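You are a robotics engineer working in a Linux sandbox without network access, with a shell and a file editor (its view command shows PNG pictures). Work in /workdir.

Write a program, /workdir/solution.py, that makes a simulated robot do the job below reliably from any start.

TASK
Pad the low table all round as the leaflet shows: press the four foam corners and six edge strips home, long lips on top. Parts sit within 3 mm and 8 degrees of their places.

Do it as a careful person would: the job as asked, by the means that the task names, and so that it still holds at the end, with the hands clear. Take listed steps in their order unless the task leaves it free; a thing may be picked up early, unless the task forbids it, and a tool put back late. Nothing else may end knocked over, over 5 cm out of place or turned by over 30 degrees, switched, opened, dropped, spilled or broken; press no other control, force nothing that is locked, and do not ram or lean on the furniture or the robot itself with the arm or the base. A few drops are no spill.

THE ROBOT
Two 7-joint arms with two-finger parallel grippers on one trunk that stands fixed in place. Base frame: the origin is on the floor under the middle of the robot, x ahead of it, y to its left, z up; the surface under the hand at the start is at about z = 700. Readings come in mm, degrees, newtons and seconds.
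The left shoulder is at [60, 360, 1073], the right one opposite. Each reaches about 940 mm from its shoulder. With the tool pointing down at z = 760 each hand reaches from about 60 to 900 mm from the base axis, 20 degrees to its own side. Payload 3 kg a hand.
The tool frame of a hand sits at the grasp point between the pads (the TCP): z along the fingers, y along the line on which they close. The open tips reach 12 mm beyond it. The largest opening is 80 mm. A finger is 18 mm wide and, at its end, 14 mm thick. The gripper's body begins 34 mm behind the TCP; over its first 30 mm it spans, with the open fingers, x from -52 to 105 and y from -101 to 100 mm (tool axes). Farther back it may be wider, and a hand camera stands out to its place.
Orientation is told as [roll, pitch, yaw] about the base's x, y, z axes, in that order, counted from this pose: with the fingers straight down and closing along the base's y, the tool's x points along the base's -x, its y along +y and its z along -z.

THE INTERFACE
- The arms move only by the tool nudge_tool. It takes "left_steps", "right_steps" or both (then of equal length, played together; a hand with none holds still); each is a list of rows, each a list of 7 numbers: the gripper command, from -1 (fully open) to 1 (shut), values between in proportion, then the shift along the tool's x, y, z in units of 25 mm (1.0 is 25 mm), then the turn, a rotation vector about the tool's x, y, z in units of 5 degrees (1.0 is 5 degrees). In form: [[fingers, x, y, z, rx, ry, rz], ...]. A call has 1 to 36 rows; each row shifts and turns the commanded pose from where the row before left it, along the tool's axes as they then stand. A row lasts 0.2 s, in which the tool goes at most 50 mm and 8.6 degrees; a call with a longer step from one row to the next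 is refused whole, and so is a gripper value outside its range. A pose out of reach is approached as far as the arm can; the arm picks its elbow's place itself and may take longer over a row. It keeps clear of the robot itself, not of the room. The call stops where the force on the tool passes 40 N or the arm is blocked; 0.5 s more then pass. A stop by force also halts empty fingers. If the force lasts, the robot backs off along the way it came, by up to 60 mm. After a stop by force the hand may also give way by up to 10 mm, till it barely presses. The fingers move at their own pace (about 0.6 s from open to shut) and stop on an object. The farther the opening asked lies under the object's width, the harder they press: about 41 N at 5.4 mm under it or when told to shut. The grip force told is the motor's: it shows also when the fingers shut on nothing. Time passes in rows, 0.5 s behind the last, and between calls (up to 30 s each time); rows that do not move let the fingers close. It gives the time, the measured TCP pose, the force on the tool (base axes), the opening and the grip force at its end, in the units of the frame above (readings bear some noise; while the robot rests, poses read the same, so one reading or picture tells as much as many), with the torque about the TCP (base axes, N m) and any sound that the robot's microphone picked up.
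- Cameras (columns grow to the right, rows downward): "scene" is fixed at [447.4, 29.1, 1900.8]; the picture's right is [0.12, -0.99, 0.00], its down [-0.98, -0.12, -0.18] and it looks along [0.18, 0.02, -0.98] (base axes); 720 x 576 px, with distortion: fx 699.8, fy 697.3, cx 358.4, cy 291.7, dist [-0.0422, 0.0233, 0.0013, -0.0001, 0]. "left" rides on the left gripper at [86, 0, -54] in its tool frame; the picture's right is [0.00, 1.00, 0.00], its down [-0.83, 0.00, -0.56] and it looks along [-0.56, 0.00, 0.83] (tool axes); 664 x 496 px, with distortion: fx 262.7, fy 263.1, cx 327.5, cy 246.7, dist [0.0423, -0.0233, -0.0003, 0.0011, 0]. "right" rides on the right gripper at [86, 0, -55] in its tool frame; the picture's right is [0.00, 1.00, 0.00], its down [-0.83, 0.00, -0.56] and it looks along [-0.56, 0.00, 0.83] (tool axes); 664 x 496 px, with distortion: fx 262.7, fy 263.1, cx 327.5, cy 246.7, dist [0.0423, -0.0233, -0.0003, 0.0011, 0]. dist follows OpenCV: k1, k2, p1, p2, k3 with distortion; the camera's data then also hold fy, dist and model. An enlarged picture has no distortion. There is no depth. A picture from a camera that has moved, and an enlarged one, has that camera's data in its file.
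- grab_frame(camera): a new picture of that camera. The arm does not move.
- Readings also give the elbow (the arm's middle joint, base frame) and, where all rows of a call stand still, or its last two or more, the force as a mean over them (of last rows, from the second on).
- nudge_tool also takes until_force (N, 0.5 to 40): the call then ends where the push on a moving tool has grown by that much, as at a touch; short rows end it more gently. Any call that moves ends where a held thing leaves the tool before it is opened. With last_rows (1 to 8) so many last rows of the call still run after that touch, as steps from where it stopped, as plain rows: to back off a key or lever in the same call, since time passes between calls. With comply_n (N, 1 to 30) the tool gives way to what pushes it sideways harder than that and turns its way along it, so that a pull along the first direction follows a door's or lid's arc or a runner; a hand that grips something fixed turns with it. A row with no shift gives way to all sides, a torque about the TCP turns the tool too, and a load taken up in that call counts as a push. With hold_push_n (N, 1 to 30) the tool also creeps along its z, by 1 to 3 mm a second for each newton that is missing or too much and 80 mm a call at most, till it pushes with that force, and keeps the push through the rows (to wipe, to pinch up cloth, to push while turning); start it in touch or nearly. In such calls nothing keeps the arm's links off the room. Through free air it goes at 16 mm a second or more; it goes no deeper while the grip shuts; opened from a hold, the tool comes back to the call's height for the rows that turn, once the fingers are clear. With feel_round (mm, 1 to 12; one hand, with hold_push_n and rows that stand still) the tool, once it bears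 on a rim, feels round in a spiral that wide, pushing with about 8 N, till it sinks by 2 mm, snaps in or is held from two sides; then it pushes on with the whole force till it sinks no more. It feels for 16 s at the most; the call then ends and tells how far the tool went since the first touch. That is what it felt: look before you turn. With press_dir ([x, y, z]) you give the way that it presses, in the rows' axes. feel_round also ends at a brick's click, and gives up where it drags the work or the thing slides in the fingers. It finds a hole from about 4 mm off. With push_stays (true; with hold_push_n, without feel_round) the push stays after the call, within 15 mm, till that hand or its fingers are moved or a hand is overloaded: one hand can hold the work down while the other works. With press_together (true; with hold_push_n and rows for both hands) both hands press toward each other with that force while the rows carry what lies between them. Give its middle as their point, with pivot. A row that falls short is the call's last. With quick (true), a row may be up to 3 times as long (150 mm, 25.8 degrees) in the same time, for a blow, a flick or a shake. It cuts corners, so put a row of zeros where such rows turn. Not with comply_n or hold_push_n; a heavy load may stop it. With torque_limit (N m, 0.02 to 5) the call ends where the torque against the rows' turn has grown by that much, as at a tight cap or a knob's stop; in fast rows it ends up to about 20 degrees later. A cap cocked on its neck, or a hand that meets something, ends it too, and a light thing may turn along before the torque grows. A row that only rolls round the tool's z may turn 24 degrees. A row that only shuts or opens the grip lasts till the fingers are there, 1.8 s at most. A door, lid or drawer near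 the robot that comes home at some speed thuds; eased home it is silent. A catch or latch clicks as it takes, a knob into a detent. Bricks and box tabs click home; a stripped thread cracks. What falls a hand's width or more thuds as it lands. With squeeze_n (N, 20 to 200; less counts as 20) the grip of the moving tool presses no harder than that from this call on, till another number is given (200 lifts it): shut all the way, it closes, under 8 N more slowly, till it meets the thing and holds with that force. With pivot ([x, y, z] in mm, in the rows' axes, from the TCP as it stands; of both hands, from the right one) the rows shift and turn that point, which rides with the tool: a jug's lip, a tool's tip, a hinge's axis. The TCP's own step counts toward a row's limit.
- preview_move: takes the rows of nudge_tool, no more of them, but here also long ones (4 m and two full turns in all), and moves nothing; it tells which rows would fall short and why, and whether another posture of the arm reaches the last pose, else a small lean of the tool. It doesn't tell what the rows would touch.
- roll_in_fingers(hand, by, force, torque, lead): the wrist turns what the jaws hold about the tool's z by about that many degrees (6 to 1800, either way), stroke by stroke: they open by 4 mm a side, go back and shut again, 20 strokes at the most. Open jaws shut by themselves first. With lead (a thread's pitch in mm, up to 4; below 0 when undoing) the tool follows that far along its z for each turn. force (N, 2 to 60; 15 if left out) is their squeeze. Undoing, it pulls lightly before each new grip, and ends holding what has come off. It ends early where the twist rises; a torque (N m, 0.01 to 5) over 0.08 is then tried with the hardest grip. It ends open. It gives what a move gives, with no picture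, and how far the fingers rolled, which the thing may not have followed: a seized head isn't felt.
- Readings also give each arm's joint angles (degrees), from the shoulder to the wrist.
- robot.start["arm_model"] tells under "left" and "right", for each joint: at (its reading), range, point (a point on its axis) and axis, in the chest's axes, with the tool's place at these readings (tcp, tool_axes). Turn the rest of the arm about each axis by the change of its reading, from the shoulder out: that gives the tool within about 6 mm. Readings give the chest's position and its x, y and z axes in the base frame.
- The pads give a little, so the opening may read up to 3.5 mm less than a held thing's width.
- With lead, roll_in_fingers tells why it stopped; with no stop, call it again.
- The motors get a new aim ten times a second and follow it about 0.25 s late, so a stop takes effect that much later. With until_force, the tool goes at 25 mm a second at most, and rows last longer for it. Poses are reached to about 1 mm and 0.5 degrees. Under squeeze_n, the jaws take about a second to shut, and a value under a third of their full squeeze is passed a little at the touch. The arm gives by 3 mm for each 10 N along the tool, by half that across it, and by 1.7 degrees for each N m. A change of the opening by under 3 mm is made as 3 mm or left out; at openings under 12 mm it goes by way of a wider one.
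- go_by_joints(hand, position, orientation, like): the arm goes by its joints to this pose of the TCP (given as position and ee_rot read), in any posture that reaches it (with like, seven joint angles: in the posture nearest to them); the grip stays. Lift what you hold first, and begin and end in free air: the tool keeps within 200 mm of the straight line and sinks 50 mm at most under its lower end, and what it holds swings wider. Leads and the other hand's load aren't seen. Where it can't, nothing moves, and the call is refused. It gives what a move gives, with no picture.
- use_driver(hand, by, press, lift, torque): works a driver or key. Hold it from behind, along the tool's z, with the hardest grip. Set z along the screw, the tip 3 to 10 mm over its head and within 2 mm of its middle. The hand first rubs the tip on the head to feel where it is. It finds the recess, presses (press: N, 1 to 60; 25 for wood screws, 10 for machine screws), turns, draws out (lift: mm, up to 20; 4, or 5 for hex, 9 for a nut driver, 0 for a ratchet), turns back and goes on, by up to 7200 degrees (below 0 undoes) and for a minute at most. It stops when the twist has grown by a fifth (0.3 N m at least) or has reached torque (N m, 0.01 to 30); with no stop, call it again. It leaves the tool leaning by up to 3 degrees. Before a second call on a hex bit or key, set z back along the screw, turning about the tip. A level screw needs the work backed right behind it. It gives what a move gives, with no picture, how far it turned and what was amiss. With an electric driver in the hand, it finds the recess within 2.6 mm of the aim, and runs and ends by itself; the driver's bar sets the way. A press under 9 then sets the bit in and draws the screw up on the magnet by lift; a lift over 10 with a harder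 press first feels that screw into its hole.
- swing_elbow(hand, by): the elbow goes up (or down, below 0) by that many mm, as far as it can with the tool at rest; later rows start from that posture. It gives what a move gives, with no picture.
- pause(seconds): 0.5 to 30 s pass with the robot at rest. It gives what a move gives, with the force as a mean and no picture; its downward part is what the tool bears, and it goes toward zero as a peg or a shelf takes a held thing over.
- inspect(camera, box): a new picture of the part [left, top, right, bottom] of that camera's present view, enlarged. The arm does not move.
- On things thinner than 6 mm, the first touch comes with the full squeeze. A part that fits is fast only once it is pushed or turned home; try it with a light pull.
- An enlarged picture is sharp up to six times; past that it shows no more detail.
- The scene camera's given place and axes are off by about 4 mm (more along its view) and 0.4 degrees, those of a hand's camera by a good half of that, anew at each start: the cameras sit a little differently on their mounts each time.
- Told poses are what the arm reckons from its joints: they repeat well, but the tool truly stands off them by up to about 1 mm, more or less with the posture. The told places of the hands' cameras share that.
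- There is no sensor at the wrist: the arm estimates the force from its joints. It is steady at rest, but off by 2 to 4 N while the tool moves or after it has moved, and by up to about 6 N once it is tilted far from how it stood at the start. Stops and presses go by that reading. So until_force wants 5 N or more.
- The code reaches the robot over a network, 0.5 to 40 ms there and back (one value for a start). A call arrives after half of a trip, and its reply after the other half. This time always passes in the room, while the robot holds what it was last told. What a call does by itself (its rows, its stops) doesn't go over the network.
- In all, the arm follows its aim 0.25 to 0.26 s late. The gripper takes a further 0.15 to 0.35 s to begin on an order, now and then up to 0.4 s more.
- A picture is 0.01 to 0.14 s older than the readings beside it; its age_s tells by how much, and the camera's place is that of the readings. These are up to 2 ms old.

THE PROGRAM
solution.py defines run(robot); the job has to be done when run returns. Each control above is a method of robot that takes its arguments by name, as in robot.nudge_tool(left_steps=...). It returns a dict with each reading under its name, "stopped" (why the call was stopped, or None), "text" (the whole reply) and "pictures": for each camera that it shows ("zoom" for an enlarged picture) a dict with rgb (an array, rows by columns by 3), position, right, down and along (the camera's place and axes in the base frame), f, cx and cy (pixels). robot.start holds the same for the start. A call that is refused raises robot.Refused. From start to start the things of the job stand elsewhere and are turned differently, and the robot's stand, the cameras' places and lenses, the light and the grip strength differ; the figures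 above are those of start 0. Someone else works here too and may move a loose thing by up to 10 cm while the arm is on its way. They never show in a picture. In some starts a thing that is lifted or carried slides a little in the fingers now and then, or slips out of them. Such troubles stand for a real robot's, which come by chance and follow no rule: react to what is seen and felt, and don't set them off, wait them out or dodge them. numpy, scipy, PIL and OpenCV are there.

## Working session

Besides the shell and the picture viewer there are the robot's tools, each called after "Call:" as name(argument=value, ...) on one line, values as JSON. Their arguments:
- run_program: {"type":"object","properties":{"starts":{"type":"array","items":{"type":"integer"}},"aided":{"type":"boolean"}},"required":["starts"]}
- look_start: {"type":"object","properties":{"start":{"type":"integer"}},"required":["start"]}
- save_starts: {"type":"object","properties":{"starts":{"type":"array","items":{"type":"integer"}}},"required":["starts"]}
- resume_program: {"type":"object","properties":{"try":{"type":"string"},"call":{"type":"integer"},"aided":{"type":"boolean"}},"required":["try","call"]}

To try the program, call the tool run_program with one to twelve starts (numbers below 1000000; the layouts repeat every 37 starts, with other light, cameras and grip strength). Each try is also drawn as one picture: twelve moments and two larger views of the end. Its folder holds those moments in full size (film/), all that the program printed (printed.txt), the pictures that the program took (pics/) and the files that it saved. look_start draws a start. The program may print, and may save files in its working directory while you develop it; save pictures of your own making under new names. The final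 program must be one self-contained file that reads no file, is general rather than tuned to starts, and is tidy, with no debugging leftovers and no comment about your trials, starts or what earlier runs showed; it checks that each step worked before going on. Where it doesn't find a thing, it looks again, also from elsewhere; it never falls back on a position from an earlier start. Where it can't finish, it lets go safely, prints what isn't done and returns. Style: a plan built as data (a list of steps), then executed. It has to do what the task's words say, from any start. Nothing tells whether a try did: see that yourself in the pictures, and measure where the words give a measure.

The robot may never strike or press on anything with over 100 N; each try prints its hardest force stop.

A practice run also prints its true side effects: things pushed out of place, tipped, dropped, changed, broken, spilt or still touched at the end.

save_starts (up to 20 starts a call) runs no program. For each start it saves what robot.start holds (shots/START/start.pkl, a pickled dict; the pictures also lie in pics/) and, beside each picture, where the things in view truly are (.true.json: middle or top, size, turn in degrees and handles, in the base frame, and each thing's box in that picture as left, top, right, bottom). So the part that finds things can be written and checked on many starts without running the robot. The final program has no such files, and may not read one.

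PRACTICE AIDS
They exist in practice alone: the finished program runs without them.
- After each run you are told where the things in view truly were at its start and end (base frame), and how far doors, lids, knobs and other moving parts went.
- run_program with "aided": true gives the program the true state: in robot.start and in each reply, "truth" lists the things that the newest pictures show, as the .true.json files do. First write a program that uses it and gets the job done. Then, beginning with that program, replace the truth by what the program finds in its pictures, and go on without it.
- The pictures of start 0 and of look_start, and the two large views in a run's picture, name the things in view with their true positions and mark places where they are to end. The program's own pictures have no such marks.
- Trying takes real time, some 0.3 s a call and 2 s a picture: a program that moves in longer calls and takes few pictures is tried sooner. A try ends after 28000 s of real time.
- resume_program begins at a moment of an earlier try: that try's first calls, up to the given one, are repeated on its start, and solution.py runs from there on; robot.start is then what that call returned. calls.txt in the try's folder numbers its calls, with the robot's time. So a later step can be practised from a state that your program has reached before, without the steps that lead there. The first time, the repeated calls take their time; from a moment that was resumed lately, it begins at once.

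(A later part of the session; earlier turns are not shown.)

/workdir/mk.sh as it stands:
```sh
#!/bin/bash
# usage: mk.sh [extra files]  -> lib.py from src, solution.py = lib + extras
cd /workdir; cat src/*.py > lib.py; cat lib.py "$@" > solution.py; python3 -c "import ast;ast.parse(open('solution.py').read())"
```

```bash
cd /workdir; cat src/j_job.py
```

```text
# ---------------------------------------------------------------- the job

# Places for the left hand's camera (mirrored for the right one), with the hand's yaw and pitch.
LOOKOUTS = [((600, 350, 1220), 0, 24), ((740, 480, 1130), -80, 14), ((520, 250, 1200), -50, 40),
            ((480, 430, 1120), -30, 5)]
LIP_OVER = {"strip": 18.0, "corner": 23.0}  # how far out the long lip lies over the top, the short one not yet under it
FIRMEST_PUSH = 30.0
HOOKED = 6.0  # this near to its seat a guard hangs on the edge by itself


def lookout(hand, eye, yaw, pitch):
    side = hand.arm.side
    return shift(*np.multiply(eye, (1, side, 1))) @ turn("z", yaw * side) @ turn("y", pitch) @ FINGERS_DOWN @ shift(-86, 0, 54)


class Job:
    def __init__(self, robot):
        self.body = Body(robot)
        self.hands = self.body.hands
        self.room = Room(self.body)
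        self.seats = leaflet()
        self.filled = {}
        self.hooked = {}
        self.worker = None
        self.block = None
        self.home = None

    @property
    def table(self):
        return self.room.table

    @property
    def loose(self):
        return self.room.carried_by(None)

    @property
    def held(self):
        return next((guard for guard in self.room.guards if guard.carrier in self.hands), None)

    @property
    def open_seats(self):
        return [seat for seat in self.seats if seat not in self.filled]

    # ---- getting about

    def check(self, arrived):
        if not arrived:
            raise Trouble(self.body.last_stop)

    def move(self, hand, *poses, **options):
        self.check(hand.go(*poses, **options))

    def try_travel(self, hand, goal):
        """Takes the hand to the goal if there is a free way, and tells whether there was."""
        cruise = self.table.pose[2, 3] + 95 if self.table else BENCH + 400
        way = plan_route(hand, goal, cruise, self.room.things)
        if way is not None:
            self.check(hand.follow(way))
        return way is not None

    def travel(self, hand, goal):
        for in_the_way in (self.body.other(hand), hand):
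            if self.try_travel(hand, goal):
                return
            self.park(in_the_way)
        if not self.try_travel(hand, goal):
            raise Trouble(f"the {hand.name} hand has no free way")

    def park(self, hand):
        """Takes the hand out to its own side, with the elbow up."""
        side = hand.arm.side
        goal = shift(560, 500 * side, 1080) @ turn("z", -65 * side) @ FINGERS_DOWN
        if not self.try_travel(hand, goal):
            self.move(hand, raised(hand.pose, np.clip(goal[2, 3] - hand.pose[2, 3], 0, 180)))
        joints = hand.arm.reach(goal)[0][0]
        if np.abs(hand.joints - joints).max() > np.radians(25):
            self.check(hand.go_by_joints(goal, joints))

    # ---- looking round

    def look_round(self, places):
        """Takes pictures from one lookout after the other until the table and all guards are found."""
        views = []
        for place in places:
            for hand in self.hands:
                hand.asked = hand.asked if self.room.carried_by(hand) else 80
                self.travel(hand, lookout(hand, *place))
            views += [self.room.look(hand) for hand in self.hands]
            yield views

    def survey(self):
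        for views in self.look_round(LOOKOUTS):
            for view in views[-2:]:
                view.learn_cast()
            if self.room.find_table(views):
                break
        else:
            raise Trouble("the table is nowhere to be seen")
        views = views + [self.align(hand) for hand in self.hands]
        mounts = {camera: (0.3,) * 6 for camera in self.room.cameras.values()}
        fit({self.table: (10, 10, 10, 4, 4, 4), **mounts}, views, self.room.things)
        self.home = self.table.pose
        self.room.find_guards(views)
        fit({**{thing: (5, 5, 5, 1.5, 1.5, 3) for thing in [self.table, *self.loose]}, **mounts}, views, self.room.things, (4, 2))
        if any(map(self.room.missing, WANTED)):
            self.search()
        self.room.turn_strips_alike()
        self.room.keep_off_leaflet()

    def align(self, hand):
        """Shows the camera its own open fingers against the table's top."""
        for pose in backdrop_poses(hand, self.table)[:3]:
            self.travel(hand, pose)
            view = self.room.look(hand)
            aligned = align_camera(view)
            self.park(hand)
            if aligned:
                return view
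            view.camera.pose = shift()
        raise Trouble(f"the {hand.name} camera does not see its own fingers")

    def search(self):
        """Finds the table and the loose guards anew."""
        for views in self.look_round(LOOKOUTS):
            if self.room.find_table(views):
                for guard in self.loose:
                    if not self.room.refit(guard, views, (3, 3, 3, 1, 1, 3), (6, 3, 2)):
                        self.room.guards.remove(guard)
                self.room.find_guards(views)
                if not any(map(self.room.missing, WANTED)):
                    return

    # ---- carrying the table

    def carry_table(self, goal, padded):
        """Lifts the table between both hands and sets it down at the goal."""
        poses = bearing_poses(self.table.pose, padded)
        outward = [unit((pose - self.table.pose)[:3, 3] * (1, 1, 0)) for pose in poses]
        for hand, pose, way in zip(self.hands, poses, outward):
            hand.asked = 70
            self.travel(hand, shift(*20 * way + 70 * UP) @ pose)
        before = self.table.pose
        if not self.room.find_table([self.room.look(hand) for hand in self.hands]) or gap(before, self.table.pose)[0] > 8:
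            raise Trouble("the table is not where it was")
        for hand, pose, way in zip(self.hands, poses, outward):
            self.move(hand, shift(*20 * way) @ pose, step=8, until_force=12)
        unloaded = [hand.force for hand in self.hands]
        try:
            self.both([shift(*-21.5 * way) for way in outward], step=3)
            if min((hand.force - free) @ way for hand, free, way in zip(self.hands, unloaded, outward)) < 4:
                raise Trouble("the hands have not met the table's edges")
            self.both([shift(z=30)] * 2, step=5)
            across = goal @ inverse(self.table.pose)
            self.both([across] * 2, step=8, pivot=self.table.pose)
            self.table.pose = goal
            outward = [across[:3, :3] @ way for way in outward]
            self.both([shift(z=-46)] * 2, step=4)
        finally:
            self.both([shift(*22 * way) for way in outward], step=3)
            self.both([shift(z=130)] * 2, step=30)
        if not self.room.find_table([self.room.look(hand) for hand in self.hands]):
            raise Trouble("the table is not where it was set down")

    def both(self, motions, step, pivot=shift()):
        """Moves both hands at once, each by its motion in the base frame."""
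        count = int(np.ceil(max(gap(hand.pose, motion @ hand.pose)[0] for hand, motion in zip(self.hands, motions)) / step))
        self.check(self.body.play({
            hand: [between(pivot, motion @ pivot, (k + 1) / count) @ inverse(pivot) @ hand.pose for k in range(count)]
            for hand, motion in zip(self.hands, motions)}))

    def bring_within_reach(self):
        goal = best_work_place(self.hands, self.open_seats, self.loose, self.table, self.room.fixtures)
        if max(gap(goal, self.table.pose)) > 1:
            self.carry_table(goal, padded=False)

    def put_table_back(self):
        if not self.open_seats and out_of_place(self.table.pose, self.home):
            yaw = wrap(heading(self.home[:, 0]) - heading(self.table.pose[:, 0]))
            self.carry_table(moved(self.table.pose, (self.home - self.table.pose)[:3, 3] * (1, 1, 0), yaw), padded=True)
            if out_of_place(self.table.pose, self.home):
                raise Trouble("the table is not back in its place")

    # ---- taking a guard

    def choose(self, seat):
        fixed = [thing for thing in self.room.things if thing not in self.loose]
        now = {pair: rate_pick(*pair, self.room.things) for pair in itertools.product(self.hands, self.loose)}
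        later = {pair: rate_pick(*pair, fixed) for pair in now}
        seats = self.open_seats
        cost, *choice = share_out(self.hands, seats, self.loose, self.table, self.room.fixtures,
                                  lambda each, *pair: (now if each is seat else later)[pair])[seats.index(seat)]
        if cost >= OUT_OF_QUESTION:
            raise Trouble(f"no {seat.kind} can be brought there")
        return choice

    def examine(self, hand, guard, grip):
        """Looks at the guard, at a strip from beyond its ends, until it is plain how it lies.

        Returns the newest picture, and whether the guard lies as was thought.
        """
        above = raised(guard.pose @ grip.pose, 135)
        views, found = [], []
        for end in (above, moved(above, (0, 0, 0), 180)):
            poses = [shift(*beyond * unit(end[:3, 0] * (1, 1, 0))) @ end for beyond in (70, 35, 0)[2 * (guard.kind == "corner"):]]
            poses = [pose for pose, cost in zip(poses, ease(hand, poses, self.room.things)[1]) if cost < 0.7]
            if views and not (poses and self.try_travel(hand, poses[0])):
                break
            if not views:
                self.travel(hand, (poses + [above])[0])
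            views.append(self.room.look(hand))
            self.room.guards.remove(guard)
            found = self.room.identify(guard.kind, guard.pose, views)
            self.room.guards.append(guard)
            if len(found) < 2 or found[0][0] > found[1][0] + 0.08:
                break
        if not found:
            self.room.guards.remove(guard)
            raise Trouble(f"the {guard.kind} is not where it was")
        before = guard.pose
        guard.pose = max(found, key=lambda each: each[0] + 0.07 * (gap(each[1].pose, before)[1] < 25))[1].pose
        return views[-1], gap(guard.pose, before)[1] < 25

    def fetch(self, seat):
        for _ in range(4):
            hand, guard, grip = self.choose(seat)
            hand.asked = min(80, grip.width + 14)
            view, as_thought = self.examine(hand, guard, grip)
            if as_thought:
                break
        else:
            raise Trouble(f"it is not plain how the {guard.kind} lies")
        if gap(hand.pose, guard.pose @ grip.pose)[1] > 45:
            self.travel(hand, raised(guard.pose @ grip.pose, 120))
        self.move(hand, raised(guard.pose @ grip.pose, 120), raised(guard.pose @ grip.pose, 35))
        if not self.room.refit(guard, [view, self.room.look(hand)], (8, 8, 4, 1.5, 1.5, 6)):
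            self.room.guards.remove(guard)
            raise Trouble(f"the {guard.kind} is not where it was")
        goal = guard.pose @ grip.pose
        if hand.go(raised(goal, 22), goal, step=5, until_force=10):
            hand.settle(goal, until_force=10)
        if gap(hand.pose, goal)[0] > 3:
            raise Trouble(f"the fingers do not get round the {guard.kind}")
        hand.squeeze_to(grip.width - SQUEEZE[guard.kind])
        guard.carrier, guard.pose, guard.grip = hand, inverse(grip.pose), grip
        self.move(hand, raised(hand.pose, 20), step=5)
        self.move(hand, raised(hand.pose, 70))
        self.feel_grip(guard)
        return guard

    def feel_grip(self, guard):
        if guard.carrier.lost_hold():
            raise Trouble(f"the {guard.kind} is not in the fingers")

    def check_grip(self, guard, view):
        self.feel_grip(guard)
        self.room.refit(guard, [view], (3, 3, 3, 6, 6, 6), (20, 10, 5, 3, 2))

    def let_go(self, guard, carrier, pose):
        hand = guard.carrier
        hand.open_to(guard.grip.width + 12)
        guard.carrier, guard.pose = carrier, pose
        self.move(hand, raised(hand.pose, HOVER), step=15)

    def set_down(self, guard):
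        """Stands the guard on the table's top."""
        hand, spots = guard.carrier, spots_on(self.table, guard.kind)
        others = [thing for thing in self.room.things if thing is not guard]
        cost = rate_spots(hand, spots, guard.kind, [inverse(guard.pose)], others)[0]
        cost += [(gap(guard.place, spot)[1] / 150) ** 2 for spot in spots]
        if not np.isfinite(cost.min()):
            raise Trouble(f"there is no room to set the {guard.kind} down")
        goal = spots[cost.argmin()] @ inverse(guard.pose)
        self.travel(hand, raised(goal, 40))
        self.move(hand, raised(goal, 12), step=10)
        hand.go(raised(goal, 0.5), step=3, until_force=5)
        self.let_go(guard, None, guard.place)

    # ---- pressing it on

    def aim(self, guard, seat, out, up):
        return seat.at(self.table, out, up) @ shift(y=seat.leeway) @ inverse(guard.pose)

    def best_block(self, hand, blocks, other_postures):
        things = [thing for thing in self.room.things if thing.carrier not in self.hands]
        cost = rate_blocks(hand, blocks, other_postures, self.table, things).max(axis=0)
        if not np.isfinite(cost.min()):
            raise Trouble(f"there is no room for the {hand.name} hand at the table's edge")
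        return blocks[cost.argmin()]

    def take_places(self, worker, poses, seat):
        """Brings the working hand to the last of its poses, and the other hand over the opposite edge."""
        backer = self.body.other(worker)
        block = self.best_block(backer, seat.blocks, worker.arm.reach(poses)[0])
        backer.asked = block.opening
        places = [(backer, block.at(self.table, 8, HOVER)), (worker, poses[-1])]
        for first, second in (places, places[::-1]):
            self.travel(*first)
            if self.try_travel(*second):
                break
            self.park(first[0])
        else:
            raise Trouble("the hands are in each other's way")
        views = [self.room.look(backer), self.room.look(worker)]
        for guard in self.room.carried_by(worker):
            self.check_grip(guard, views[1])
        self.follow_table(views, 20)
        return block, views[1]

    def start_backing(self, hand, block):
        """Sets the fingers behind the edge, so that the table cannot slide away from a push."""
        self.block = hand, block
        self.move(hand, block.at(self.table, 8, 35))
        self.move(hand, block.at(self.table, 8), block.at(self.table, 2), step=5, until_force=10)
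        hand.settle(block.at(self.table))

    def stop_backing(self):
        (hand, block), self.block = self.block, None
        self.move(hand, shift(*8 * self.table.pose[:3, :3] @ block.outward) @ hand.pose, step=4)
        self.move(hand, raised(hand.pose, HOVER))

    def follow_table(self, views, within):
        before = self.table.pose
        if not self.room.find_table(views) or gap(before, self.table.pose)[0] > within:
            raise Trouble("the table is not where it was")

    def line_up(self, guard, seat, view):
        """Brings the long lip over the table's top, correcting by a picture at each stop."""
        hand, out = guard.carrier, OUTSIDE[seat.kind]
        views, before = [view], self.table.pose
        for stop in ((out, 25), (out, 2.5), (out - 11, 2.5), (LIP_OVER[seat.kind], 2.5)):
            self.move(hand, self.aim(guard, seat, *stop), step=5 if stop[1] < 9 else 12, until_force=10)
            if stop[1] < 9:
                hand.settle(self.aim(guard, seat, *stop), until_force=10)
            views.append(self.room.look(hand))
            self.check_grip(guard, views[-1])
            self.table.pose = before
            if not self.room.refit(self.table, views, (4, 4, 1.5, 0.5, 0.5, 1.5), focus=seat.at(self.table)[:3, 3]):
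                raise Trouble("the table has moved")

    def rest_on_top(self, hand, goal):
        """Lowers the long lip until it bears lightly on the table's top."""
        free, up = hand.force, self.table.pose[:3, 2]
        hand.go(goal, step=1, until_force=10)
        for _ in range(4):
            lacking = 4.0 - (hand.force - free) @ up
            if abs(lacking) < 2.2:
                break
            hand.go(shift(*-0.28 * lacking * up) @ hand.pose)
        return free

    def push_home(self, hand, goal, way, free):
        """Pushes to the goal and on until a snap is heard or the push is firm."""
        hand.go(shift(*((goal - hand.pose)[:3, 3] @ way - 9) * way) @ hand.pose, step=1.5, until_force=12)
        for _ in range(30):
            far = (hand.pose - goal)[:3, 3] @ way > 12
            if self.snapped or far or hand.lost_hold() or (free - hand.force) @ way > FIRMEST_PUSH:
                break
            hand.go(shift(*1.5 * way) @ hand.pose, step=0.8)
        if not self.snapped:
            hand.go(shift(*-min(4, 0.15 * (free - hand.force) @ way) * way) @ hand.pose, step=2)

    @property
    def snapped(self):
        return any("snap" in sound for sound in self.body.sounds)

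    def bring_to(self, seat):
        """Brings a guard, firmly held, over the seat; returns it, the other hand's block and a picture."""
        for _ in range(3):
            guard = self.held or self.fetch(seat)
            stops = ((0, 0), (OUTSIDE[seat.kind], 0), (OUTSIDE[seat.kind], HOVER))
            block, view = self.take_places(guard.carrier, [self.aim(guard, seat, *stop) for stop in stops], seat)
            if not slid(guard):
                return guard, block, view
            self.set_down(guard)
        raise Trouble(f"the {seat.kind} keeps sliding in the fingers")

    def offer(self, seat):
        """Pushes a guard onto the table's edge and lets go of it."""
        guard, block, view = self.bring_to(seat)
        hand, way = guard.carrier, seat.at(self.table)[:3, 0]
        self.start_backing(self.body.other(hand), block)
        self.body.sounds.clear()
        try:
            self.line_up(guard, seat, view)
            free = self.rest_on_top(hand, self.aim(guard, seat, LIP_OVER[seat.kind], 0))
            self.push_home(hand, self.aim(guard, seat, 0, 0), way, free)
            if not self.snapped and not hand.lost_hold():
                view = self.room.look(hand)
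                self.check_grip(guard, view)
                self.room.refit(self.table, [view], (6, 6, 2, 1, 1, 3), focus=seat.at(self.table)[:3, 3])
                if (guard.place - seat.at(self.table))[:3, 3] @ way < -HOOKED:
                    raise Trouble(f"the {seat.kind} does not go onto the edge")
        except Trouble:
            hand.go(shift(*((self.aim(guard, seat, OUTSIDE[seat.kind], 0) - hand.pose)[:3, 3] @ way) * way) @ hand.pose, step=3)
            raise
        (self.filled if self.snapped else self.hooked)[seat] = guard
        self.let_go(guard, self.table, seat.pose)
        return hand

    def press(self, seat, hand):
        """Presses a guard that hangs on the edge home with the empty fingers."""
        guard, way = self.hooked[seat], seat.at(self.table)[:3, 0]
        presses = blocks_behind(seat.kind, seat.pose, table_with(Thing("table", shift()), [*seat.earlier, seat]))
        press = self.best_block(hand, presses, [self.body.other(hand).joints])
        hand.asked = press.opening
        if not self.block:
            block, _ = self.take_places(hand, [press.at(self.table), press.at(self.table, 16, HOVER)], seat)
            self.start_backing(self.body.other(hand), block)
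        elif not self.try_travel(hand, press.at(self.table, 16, HOVER)):
            raise Trouble("the hands are in each other's way")
        view = self.room.look(hand)
        self.follow_table([view], 25)
        if not self.room.refit(guard, [view], (6, 4, 3, 4, 8, 4)):
            self.room.guards.remove(self.hooked.pop(seat))
            raise Trouble(f"the {seat.kind} has come off the edge")
        self.move(hand, press.at(self.table, 16, 35))
        self.move(hand, press.at(self.table, 16), step=5, until_force=10)
        self.push_home(hand, press.at(self.table, -1.2), way, hand.force)
        if self.snapped:
            self.filled[seat], guard.pose = self.hooked.pop(seat), seat.pose
        self.move(hand, shift(*-10 * way) @ hand.pose, step=4)
        self.move(hand, raised(hand.pose, HOVER))
        if not self.snapped:
            raise Trouble(f"the {seat.kind} has not snapped on")

    def pad(self, seat):
        for hand in self.hands:
            if abs(np.degrees(hand.joints[2])) > 35 and not self.room.carried_by(hand):
                self.park(hand)
        if seat not in self.filled and seat not in self.hooked:
            self.worker = self.offer(seat)
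        if seat in self.hooked:
            self.press(seat, self.worker)
        if self.block:
            self.stop_backing()
        self.follow_table([self.room.look(self.worker)], 25)

    # ---- ending a step that went wrong, and the job

    def recover(self):
        if self.block:
            self.stop_backing()
        for hand in self.hands:
            if hand.lost_hold():
                hand.open_to(80)
                self.room.guards = [guard for guard in self.room.guards if guard.carrier is not hand]
        if self.held:
            self.set_down(self.held)
        if self.table:
            self.search()

    def withdraw(self):
        for hand in self.hands:
            self.park(hand)


def run(robot):
    job = Job(robot)
    plan = [("find the table and the guards", job.survey, ()),
            ("bring the table within reach", job.bring_within_reach, ()),
            *((f"press on {seat.name}", job.pad, (seat,)) for seat in job.seats),
            ("put the table back", job.put_table_back, ()),
            ("take the hands away", job.withdraw, ())]
    for number, (what, step, arguments) in enumerate(plan):
        for attempt in range(5):
            try:
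                if attempt:
                    job.recover()
                step(*arguments)
                break
            except Trouble as trouble:
                print(f"{what}: {trouble}")
        else:
            print("Not done:", "; ".join(what for what, *_ in plan[number:]))
            return
```

```bash
cd /workdir; cat hook.py; cat off.py; cat br.sh; cat res.py; ls runs | tail -5
```

```text
# ---- dev hooks
import pickle, traceback
np.set_printoptions(precision=1, suppress=True, linewidth=220)
LOG = open('log.txt', 'w'); REC = []; JOB = []
def log(*a): print(*[np.round(x, 2) if isinstance(x, (float, np.floating)) else x for x in a], file=LOG, flush=True)
def six(p):
    t = untwist(p); return np.r_[t[:3], np.degrees(t[3:])]
def nameof(c): return None if c is None else getattr(c, 'name', 'table')
def truth_of(b, thing):
    c = [t for t in b.reading.get('truth', []) if thing.kind in t['name'] and 'size' in t and ('foam' in t['name'] or thing.kind == 'table')]
    if not c: return ''
    p = apply(thing.place, (0, 0, -67.2) if thing.kind == 'table' else (0, 0, 0))
    t = min(c, key=lambda t: np.linalg.norm(t['centre'] - p))
    yaw = heading(thing.place[:, 1 if thing.kind != 'table' else 0])
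    return f"err {(p - t['centre']) @ thing.place[:3, :3]} dyaw {(yaw - t['yaw'] + 90) % 180 - 90:.1f} tilt {np.degrees(np.arccos(thing.place[2, 2])):.1f}/{t['tilt']}"
_call = Body.call
def call(self, control, **k):
    self.n = getattr(self, 'n', 0) + 1
    r = _call(self, control, **k)
    heard = [l for l in r['text'].splitlines() if l.startswith('heard')]
    if control == 'go_by_joints': log(f'    #{self.n} by joints', np.array(r[k['hand'] + '_joint angles']), r['time'])
    if r['stopped'] or heard: log(f'    #{self.n}', (r['stopped'] or '')[:110], heard, r['left_ft_force'], r['right_ft_force'])
    return r
Body.call = call
_look = Room.look
def look(self, hand):
    v = _look(self, hand); v.n = self.body.n
    REC.append(dict(n=v.n, hand=hand.name, reading={k: x for k, x in self.body.reading.items() if k not in ('pictures', 'text')},
                    things=[(t.kind, t.pose, nameof(t.carrier), t.grip and (t.grip.pose, t.grip.width)) for t in self.things],
                    cams={h.name: (c.pose, c.cast) for h, c in self.cameras.items()}, asked={h.name: h.asked for h in self.body.hands}, home=JOB[0].home if JOB else None))
    return v
Room.look = look
_fit = fit; LAST = [None]; SHARES = []
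def fit(*a, **k):
    LAST[0] = _fit(*a, **k); SHARES.append(LAST[0][0]); return LAST[0]
_refit = Room.refit
def refit(self, thing, views, *a, **k):
    p = thing.pose; ok = _refit(self, thing, views, *a, **k)
    log(f'  #{self.body.n} fit', thing.kind, nameof(thing.carrier), 'ok' if ok else 'FAIL', f'{LAST[0][0]:.2f} {LAST[0][1]}', 'moved', six(inverse(p) @ thing.pose), truth_of(self.body, thing),
        f'open {thing.carrier.opening:.1f} {thing.carrier.read("gripper_force"):.1f}N' if isinstance(thing.carrier, Hand) else '')
    return ok
Room.refit = refit
def trace(name, after=None):
    f = getattr(Job, name)
    def g(self, *a, **k):
        if not JOB: JOB.append(self)
        if not after: log(f'#{getattr(self.body, "n", 0)} t={self.body.reading["time"]:.0f}', name, *[getattr(x, 'name', '') for x in a])
        try: r = f(self, *a, **k)
        except Trouble as e: log('  TROUBLE in', name, str(e)[:150]); raise
        if after: log(f'  #{self.body.n}', name, *after(self, r, *a))
        return r
    setattr(Job, name, g)
for n in ('survey', 'search', 'bring_within_reach', 'put_table_back', 'pad', 'recover', 'withdraw', 'park', 'set_down', 'press'): trace(n)
trace('survey', lambda j, r: [six(c.pose) for c in j.room.cameras.values()] + [len(j.loose), j.table.pose[:3, 3], truth_of(j.body, j.table)])
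trace('choose', lambda j, r, s: [r[0].name, r[1].pose[:3, 3], 'grip', GRIPS[s.kind].index(r[2])])
trace('take_places', lambda j, r, w, p, s: ['block', s.blocks.index(r[0]), truth_of(j.body, j.table)])
trace('examine', lambda j, r, h, g, grip: [r[1], truth_of(j.body, g), *SHARES[-len(RESTS[g.kind]):]])
trace('both', lambda j, r, *a: [h.force for h in j.hands] + [truth_of(j.body, j.table)])
trace('push_home', lambda j, r, h, goal, way, free: [j.snapped, 'past', (h.pose - goal)[:3, 3] @ way, 'F', h.force @ way, h.force, 'hold', j.block[0].force, 'curve', *CURVE])
trace('rest_on_top', lambda j, r, h, goal: ['dz', (h.pose - goal)[:3, 3] @ j.table.pose[:3, 2], h.force - r])
CURVE = []; _push = Job.push_home
def push_home(self, hand, goal, way, free):
    CURVE.clear(); go = hand.go
    def g(*a, **k):
        r = go(*a, **k); CURVE.append(f'{(hand.pose - goal)[:3, 3] @ way:.0f}:{(free - hand.force) @ way:.0f}' + (f'/{hand.read("ft_torque")[2]:.1f}' if (free - hand.force) @ way > 9 else '')); return r
    hand.go = g
    try: return _push(self, hand, goal, way, free)
    finally: del hand.go
Job.push_home = push_home
_run = run
def run(robot):
    try: _run(robot)
    except Exception: log(traceback.format_exc()); raise
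    finally: pickle.dump(REC, open('rec.pkl', 'wb'))
"""offline helpers"""
import json
import glob, pickle
from lib import *
from tools import sheet, load
exec(open('dev.py').read())
class FakeRobot:
    def __init__(s, start): s.start = start
def views_of(run, start=36):
    S = pickle.load(open(f'{run}/shots.pkl', 'rb'))
    files = [f for f in sorted(glob.glob(f'{run}/pics/*.png')) if 'zoom' not in f][3:]
    b = Body(FakeRobot(pickle.load(open(f'shots/{start}/start.pkl', 'rb'))))
    cams = {n: Camera() for n in ('left', 'right', 'scene')}
    for s, f in zip(S, files):
        b.reading = s['reading']; owner = {h.name: h for h in b.hands}.get(s['cam'])
        s['view'] = View(load(f), cams[s['cam']], b.hands, owner); s['hand'] = owner
    return S, b, cams
def overlay(view, things, scale=2, robot=False, box=None):
    im = cv2.resize(np.clip(view.rgb[:, :, ::-1] * 1.3, 0, 255).astype('u1'), None, fx=scale, fy=scale, interpolation=cv2.INTER_CUBIC)
    if robot:
        g = np.mgrid[0:view.size[1], 0:view.size[0]][::-1].reshape(2, -1).T
        m = np.isfinite(view.robot_depth(view.rays(g))).reshape(view.size[::-1]).astype('u1')
        cv2.drawContours(im, [c * scale for c in cv2.findContours(m, cv2.RETR_LIST, cv2.CHAIN_APPROX_NONE)[0]], -1, (255, 255, 0), 1)
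    for t in things:
        if not t.colour: continue
        pts, across = view.outline(t, things)
        if not len(pts): continue
        px = view.pixels(apply(view.frame_of(t), pts)); off, found = view.find_edges(px, across, t.colour, 3)
        for p, o, f in zip(px, off, found):
            cv2.circle(im, tuple(((p + .5) * scale * 16 - 8).astype(int)), 20, (0, 255, 0) if f and abs(o) < 1.2 else (0, 160, 255) if f else (0, 0, 255), -1, cv2.LINE_AA, 4)
    if box: im = im[box[1] * scale:box[3] * scale, box[0] * scale:box[2] * scale]
    return im
def show6(p): 
    t = untwist(p); return np.r_[t[:3], np.degrees(t[3:])]
def layout(s):
    T={}
    for f in glob.glob(f'shots/{s}/pics/*.true.json'):
        for t in json.load(open(f))['things']: T[(t['name'],tuple(t['centre']))]=t
    T=list(T.values()); tt=near(T,'table',[600,0])
    st=np.array([t['centre'] for t in T if 'strip' in t['name']]); x0=st[:,0].min(); yl=st[:,1].max()
    G=[Thing('strip',shift(x0+72*k,y,732)) for k in range(3) for y in (yl,yl-670)]
    G+=[Thing('corner',shift(x0-94,yl+dy,732)@turn('z',135)) for dy in (-60,34,-621,-719)]
    return Thing('table',true_table(tt)),G,Body(FakeRobot(pickle.load(open(f'shots/{s}/start.pkl','rb'))))
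class Rec:
    """rebuilds the room at the looks of a run"""
    def __init__(s, run):
        s.run=run; s.R={r['n']:r for r in pickle.load(open(f'{run}/rec.pkl','rb'))}
        s.b=Body(FakeRobot(next(iter(s.R.values()))['reading'])); s.room=Room(s.b); s.H={h.name:h for h in s.b.hands}
        s.F=dict(zip(s.R,sorted([f for f in glob.glob(f'{run}/pics/*.png') if 'zoom' not in f and not f.split('/')[-1].startswith('000')],key=lambda f:int(f.split('/')[-1].split('_')[0]))))
    def view(s,n):
        r=s.R[n]; s.b.reading=r['reading']; h=s.H[r['hand']]
        for k,(p,c) in r['cams'].items(): s.room.cameras[s.H[k]].pose,s.room.cameras[s.H[k]].cast=p,c
        v=View(load(s.F[n]),s.room.cameras[h],s.b.hands,h); v.n=n; return v
    def at(s,n):
        v=s.view(n); T=s.R[n]['things']; room=s.room
        room.table=Thing('table',T[0][1]) if T else None
        room.guards=[Thing(k,p,{'table':room.table,**s.H}.get(c),w and (Grip(*w,0) if isinstance(w,tuple) else Grip(inverse(p),w,0))) for k,p,c,w in T[2:] if k!='leaflet']; room.fixtures=[Thing(k,p) for k,p,c,w in T[2:] if k=='leaflet']
        return v
    def guard(s,p): return min(s.room.guards,key=lambda g:np.linalg.norm(g.place[:len(p),3]-p))
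    def held(s): return [g for g in s.room.guards if isinstance(g.carrier,Hand)][0]
def pinkish(v): return np.uint8(np.dstack([v.colours['pink']*0,v.colours['yellow'],v.colours['pink']])*255)
#!/bin/bash
# brief log of a run: br.sh dir
grep -v " fit \| park \|rest_on_top\| both \|TROUBLE in [^p]\|heard: snap" $1/log.txt | sed 's/  */ /g;s/the commanded pose.*\(\[[^]]*\] \[[^]]*\] \[[^]]*\]\)$/\1/;s/the force on the tool changed by as much as was asked/touch/;s/ of the / /' | cut -c1-${W:-230}
"""usage: res.py run look script  -> solution.py that restores the job's state at that look and runs script's test(job)"""
import sys, pickle, base64, subprocess, re
run, n, script = sys.argv[1], int(sys.argv[2]), sys.argv[3]
R = {r['n']: r for r in pickle.load(open(f'runs/{run}/rec.pkl', 'rb'))}
r = R[max(k for k in R if k <= n)]
first = next(iter(R.values()))['reading']
state = dict(r, reading=None, model=first['arm_model'], n=n)
def plain(x):
    import numpy as np
    if isinstance(x, np.ndarray): return ('A', x.tolist())
    if isinstance(x, np.generic): return x.item()
    if isinstance(x, dict): return {k: plain(v) for k, v in x.items()}
    if isinstance(x, (list, tuple)): return [plain(v) for v in x]
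    return x
open('restore.py', 'w').write(f'''
def unplain(x):
    if isinstance(x, tuple): return np.array(x[1])
    if isinstance(x, dict): return {{k: unplain(v) for k, v in x.items()}}
    if isinstance(x, list): return [unplain(v) for v in x]
    return x
STATE = unplain({plain(state)!r})
def restored(robot):
    robot.start['arm_model'] = STATE['model']
    job = Job(robot); room = job.room; H = {{h.name: h for h in job.hands}}; T = STATE['things']; job.body.n = STATE['n']
    JOB.append(job)
    for k, (p, c) in STATE['cams'].items(): room.cameras[H[k]].pose, room.cameras[H[k]].cast = p, c
    room.table = Thing('table', T[0][1])
    room.guards = [Thing(k, p, {{'table': room.table, **H}}.get(c), w and (Grip(*w, 0) if isinstance(w, list) else Grip(inverse(p), w, 0))) for k, p, c, w in T[2:] if k != 'leaflet']
    room.fixtures = [Thing(k, p) for k, p, c, w in T[2:] if k == 'leaflet']
    for g in room.carried_by(room.table): job.filled[min(job.seats, key=lambda s: gap(s.pose, g.pose)[0])] = g
    job.home = STATE.get('home', room.table.pose)
    for h in job.hands:
        held = room.carried_by(h)
        h.asked = STATE['asked'][h.name] if 'asked' in STATE else held[0].width - 6.5 if held else h.opening
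        h.squeezing = bool(held)
    return job
def run(robot):
    try: test(restored(robot))
    except Exception: log(traceback.format_exc()); raise
    finally: pickle.dump(REC, open('rec.pkl', 'wb'))
''')
subprocess.run(['./mk.sh', 'hook.py', 'restore.py', script])
028_start10
029_start10
029_start22
029_start4
029_start6
```

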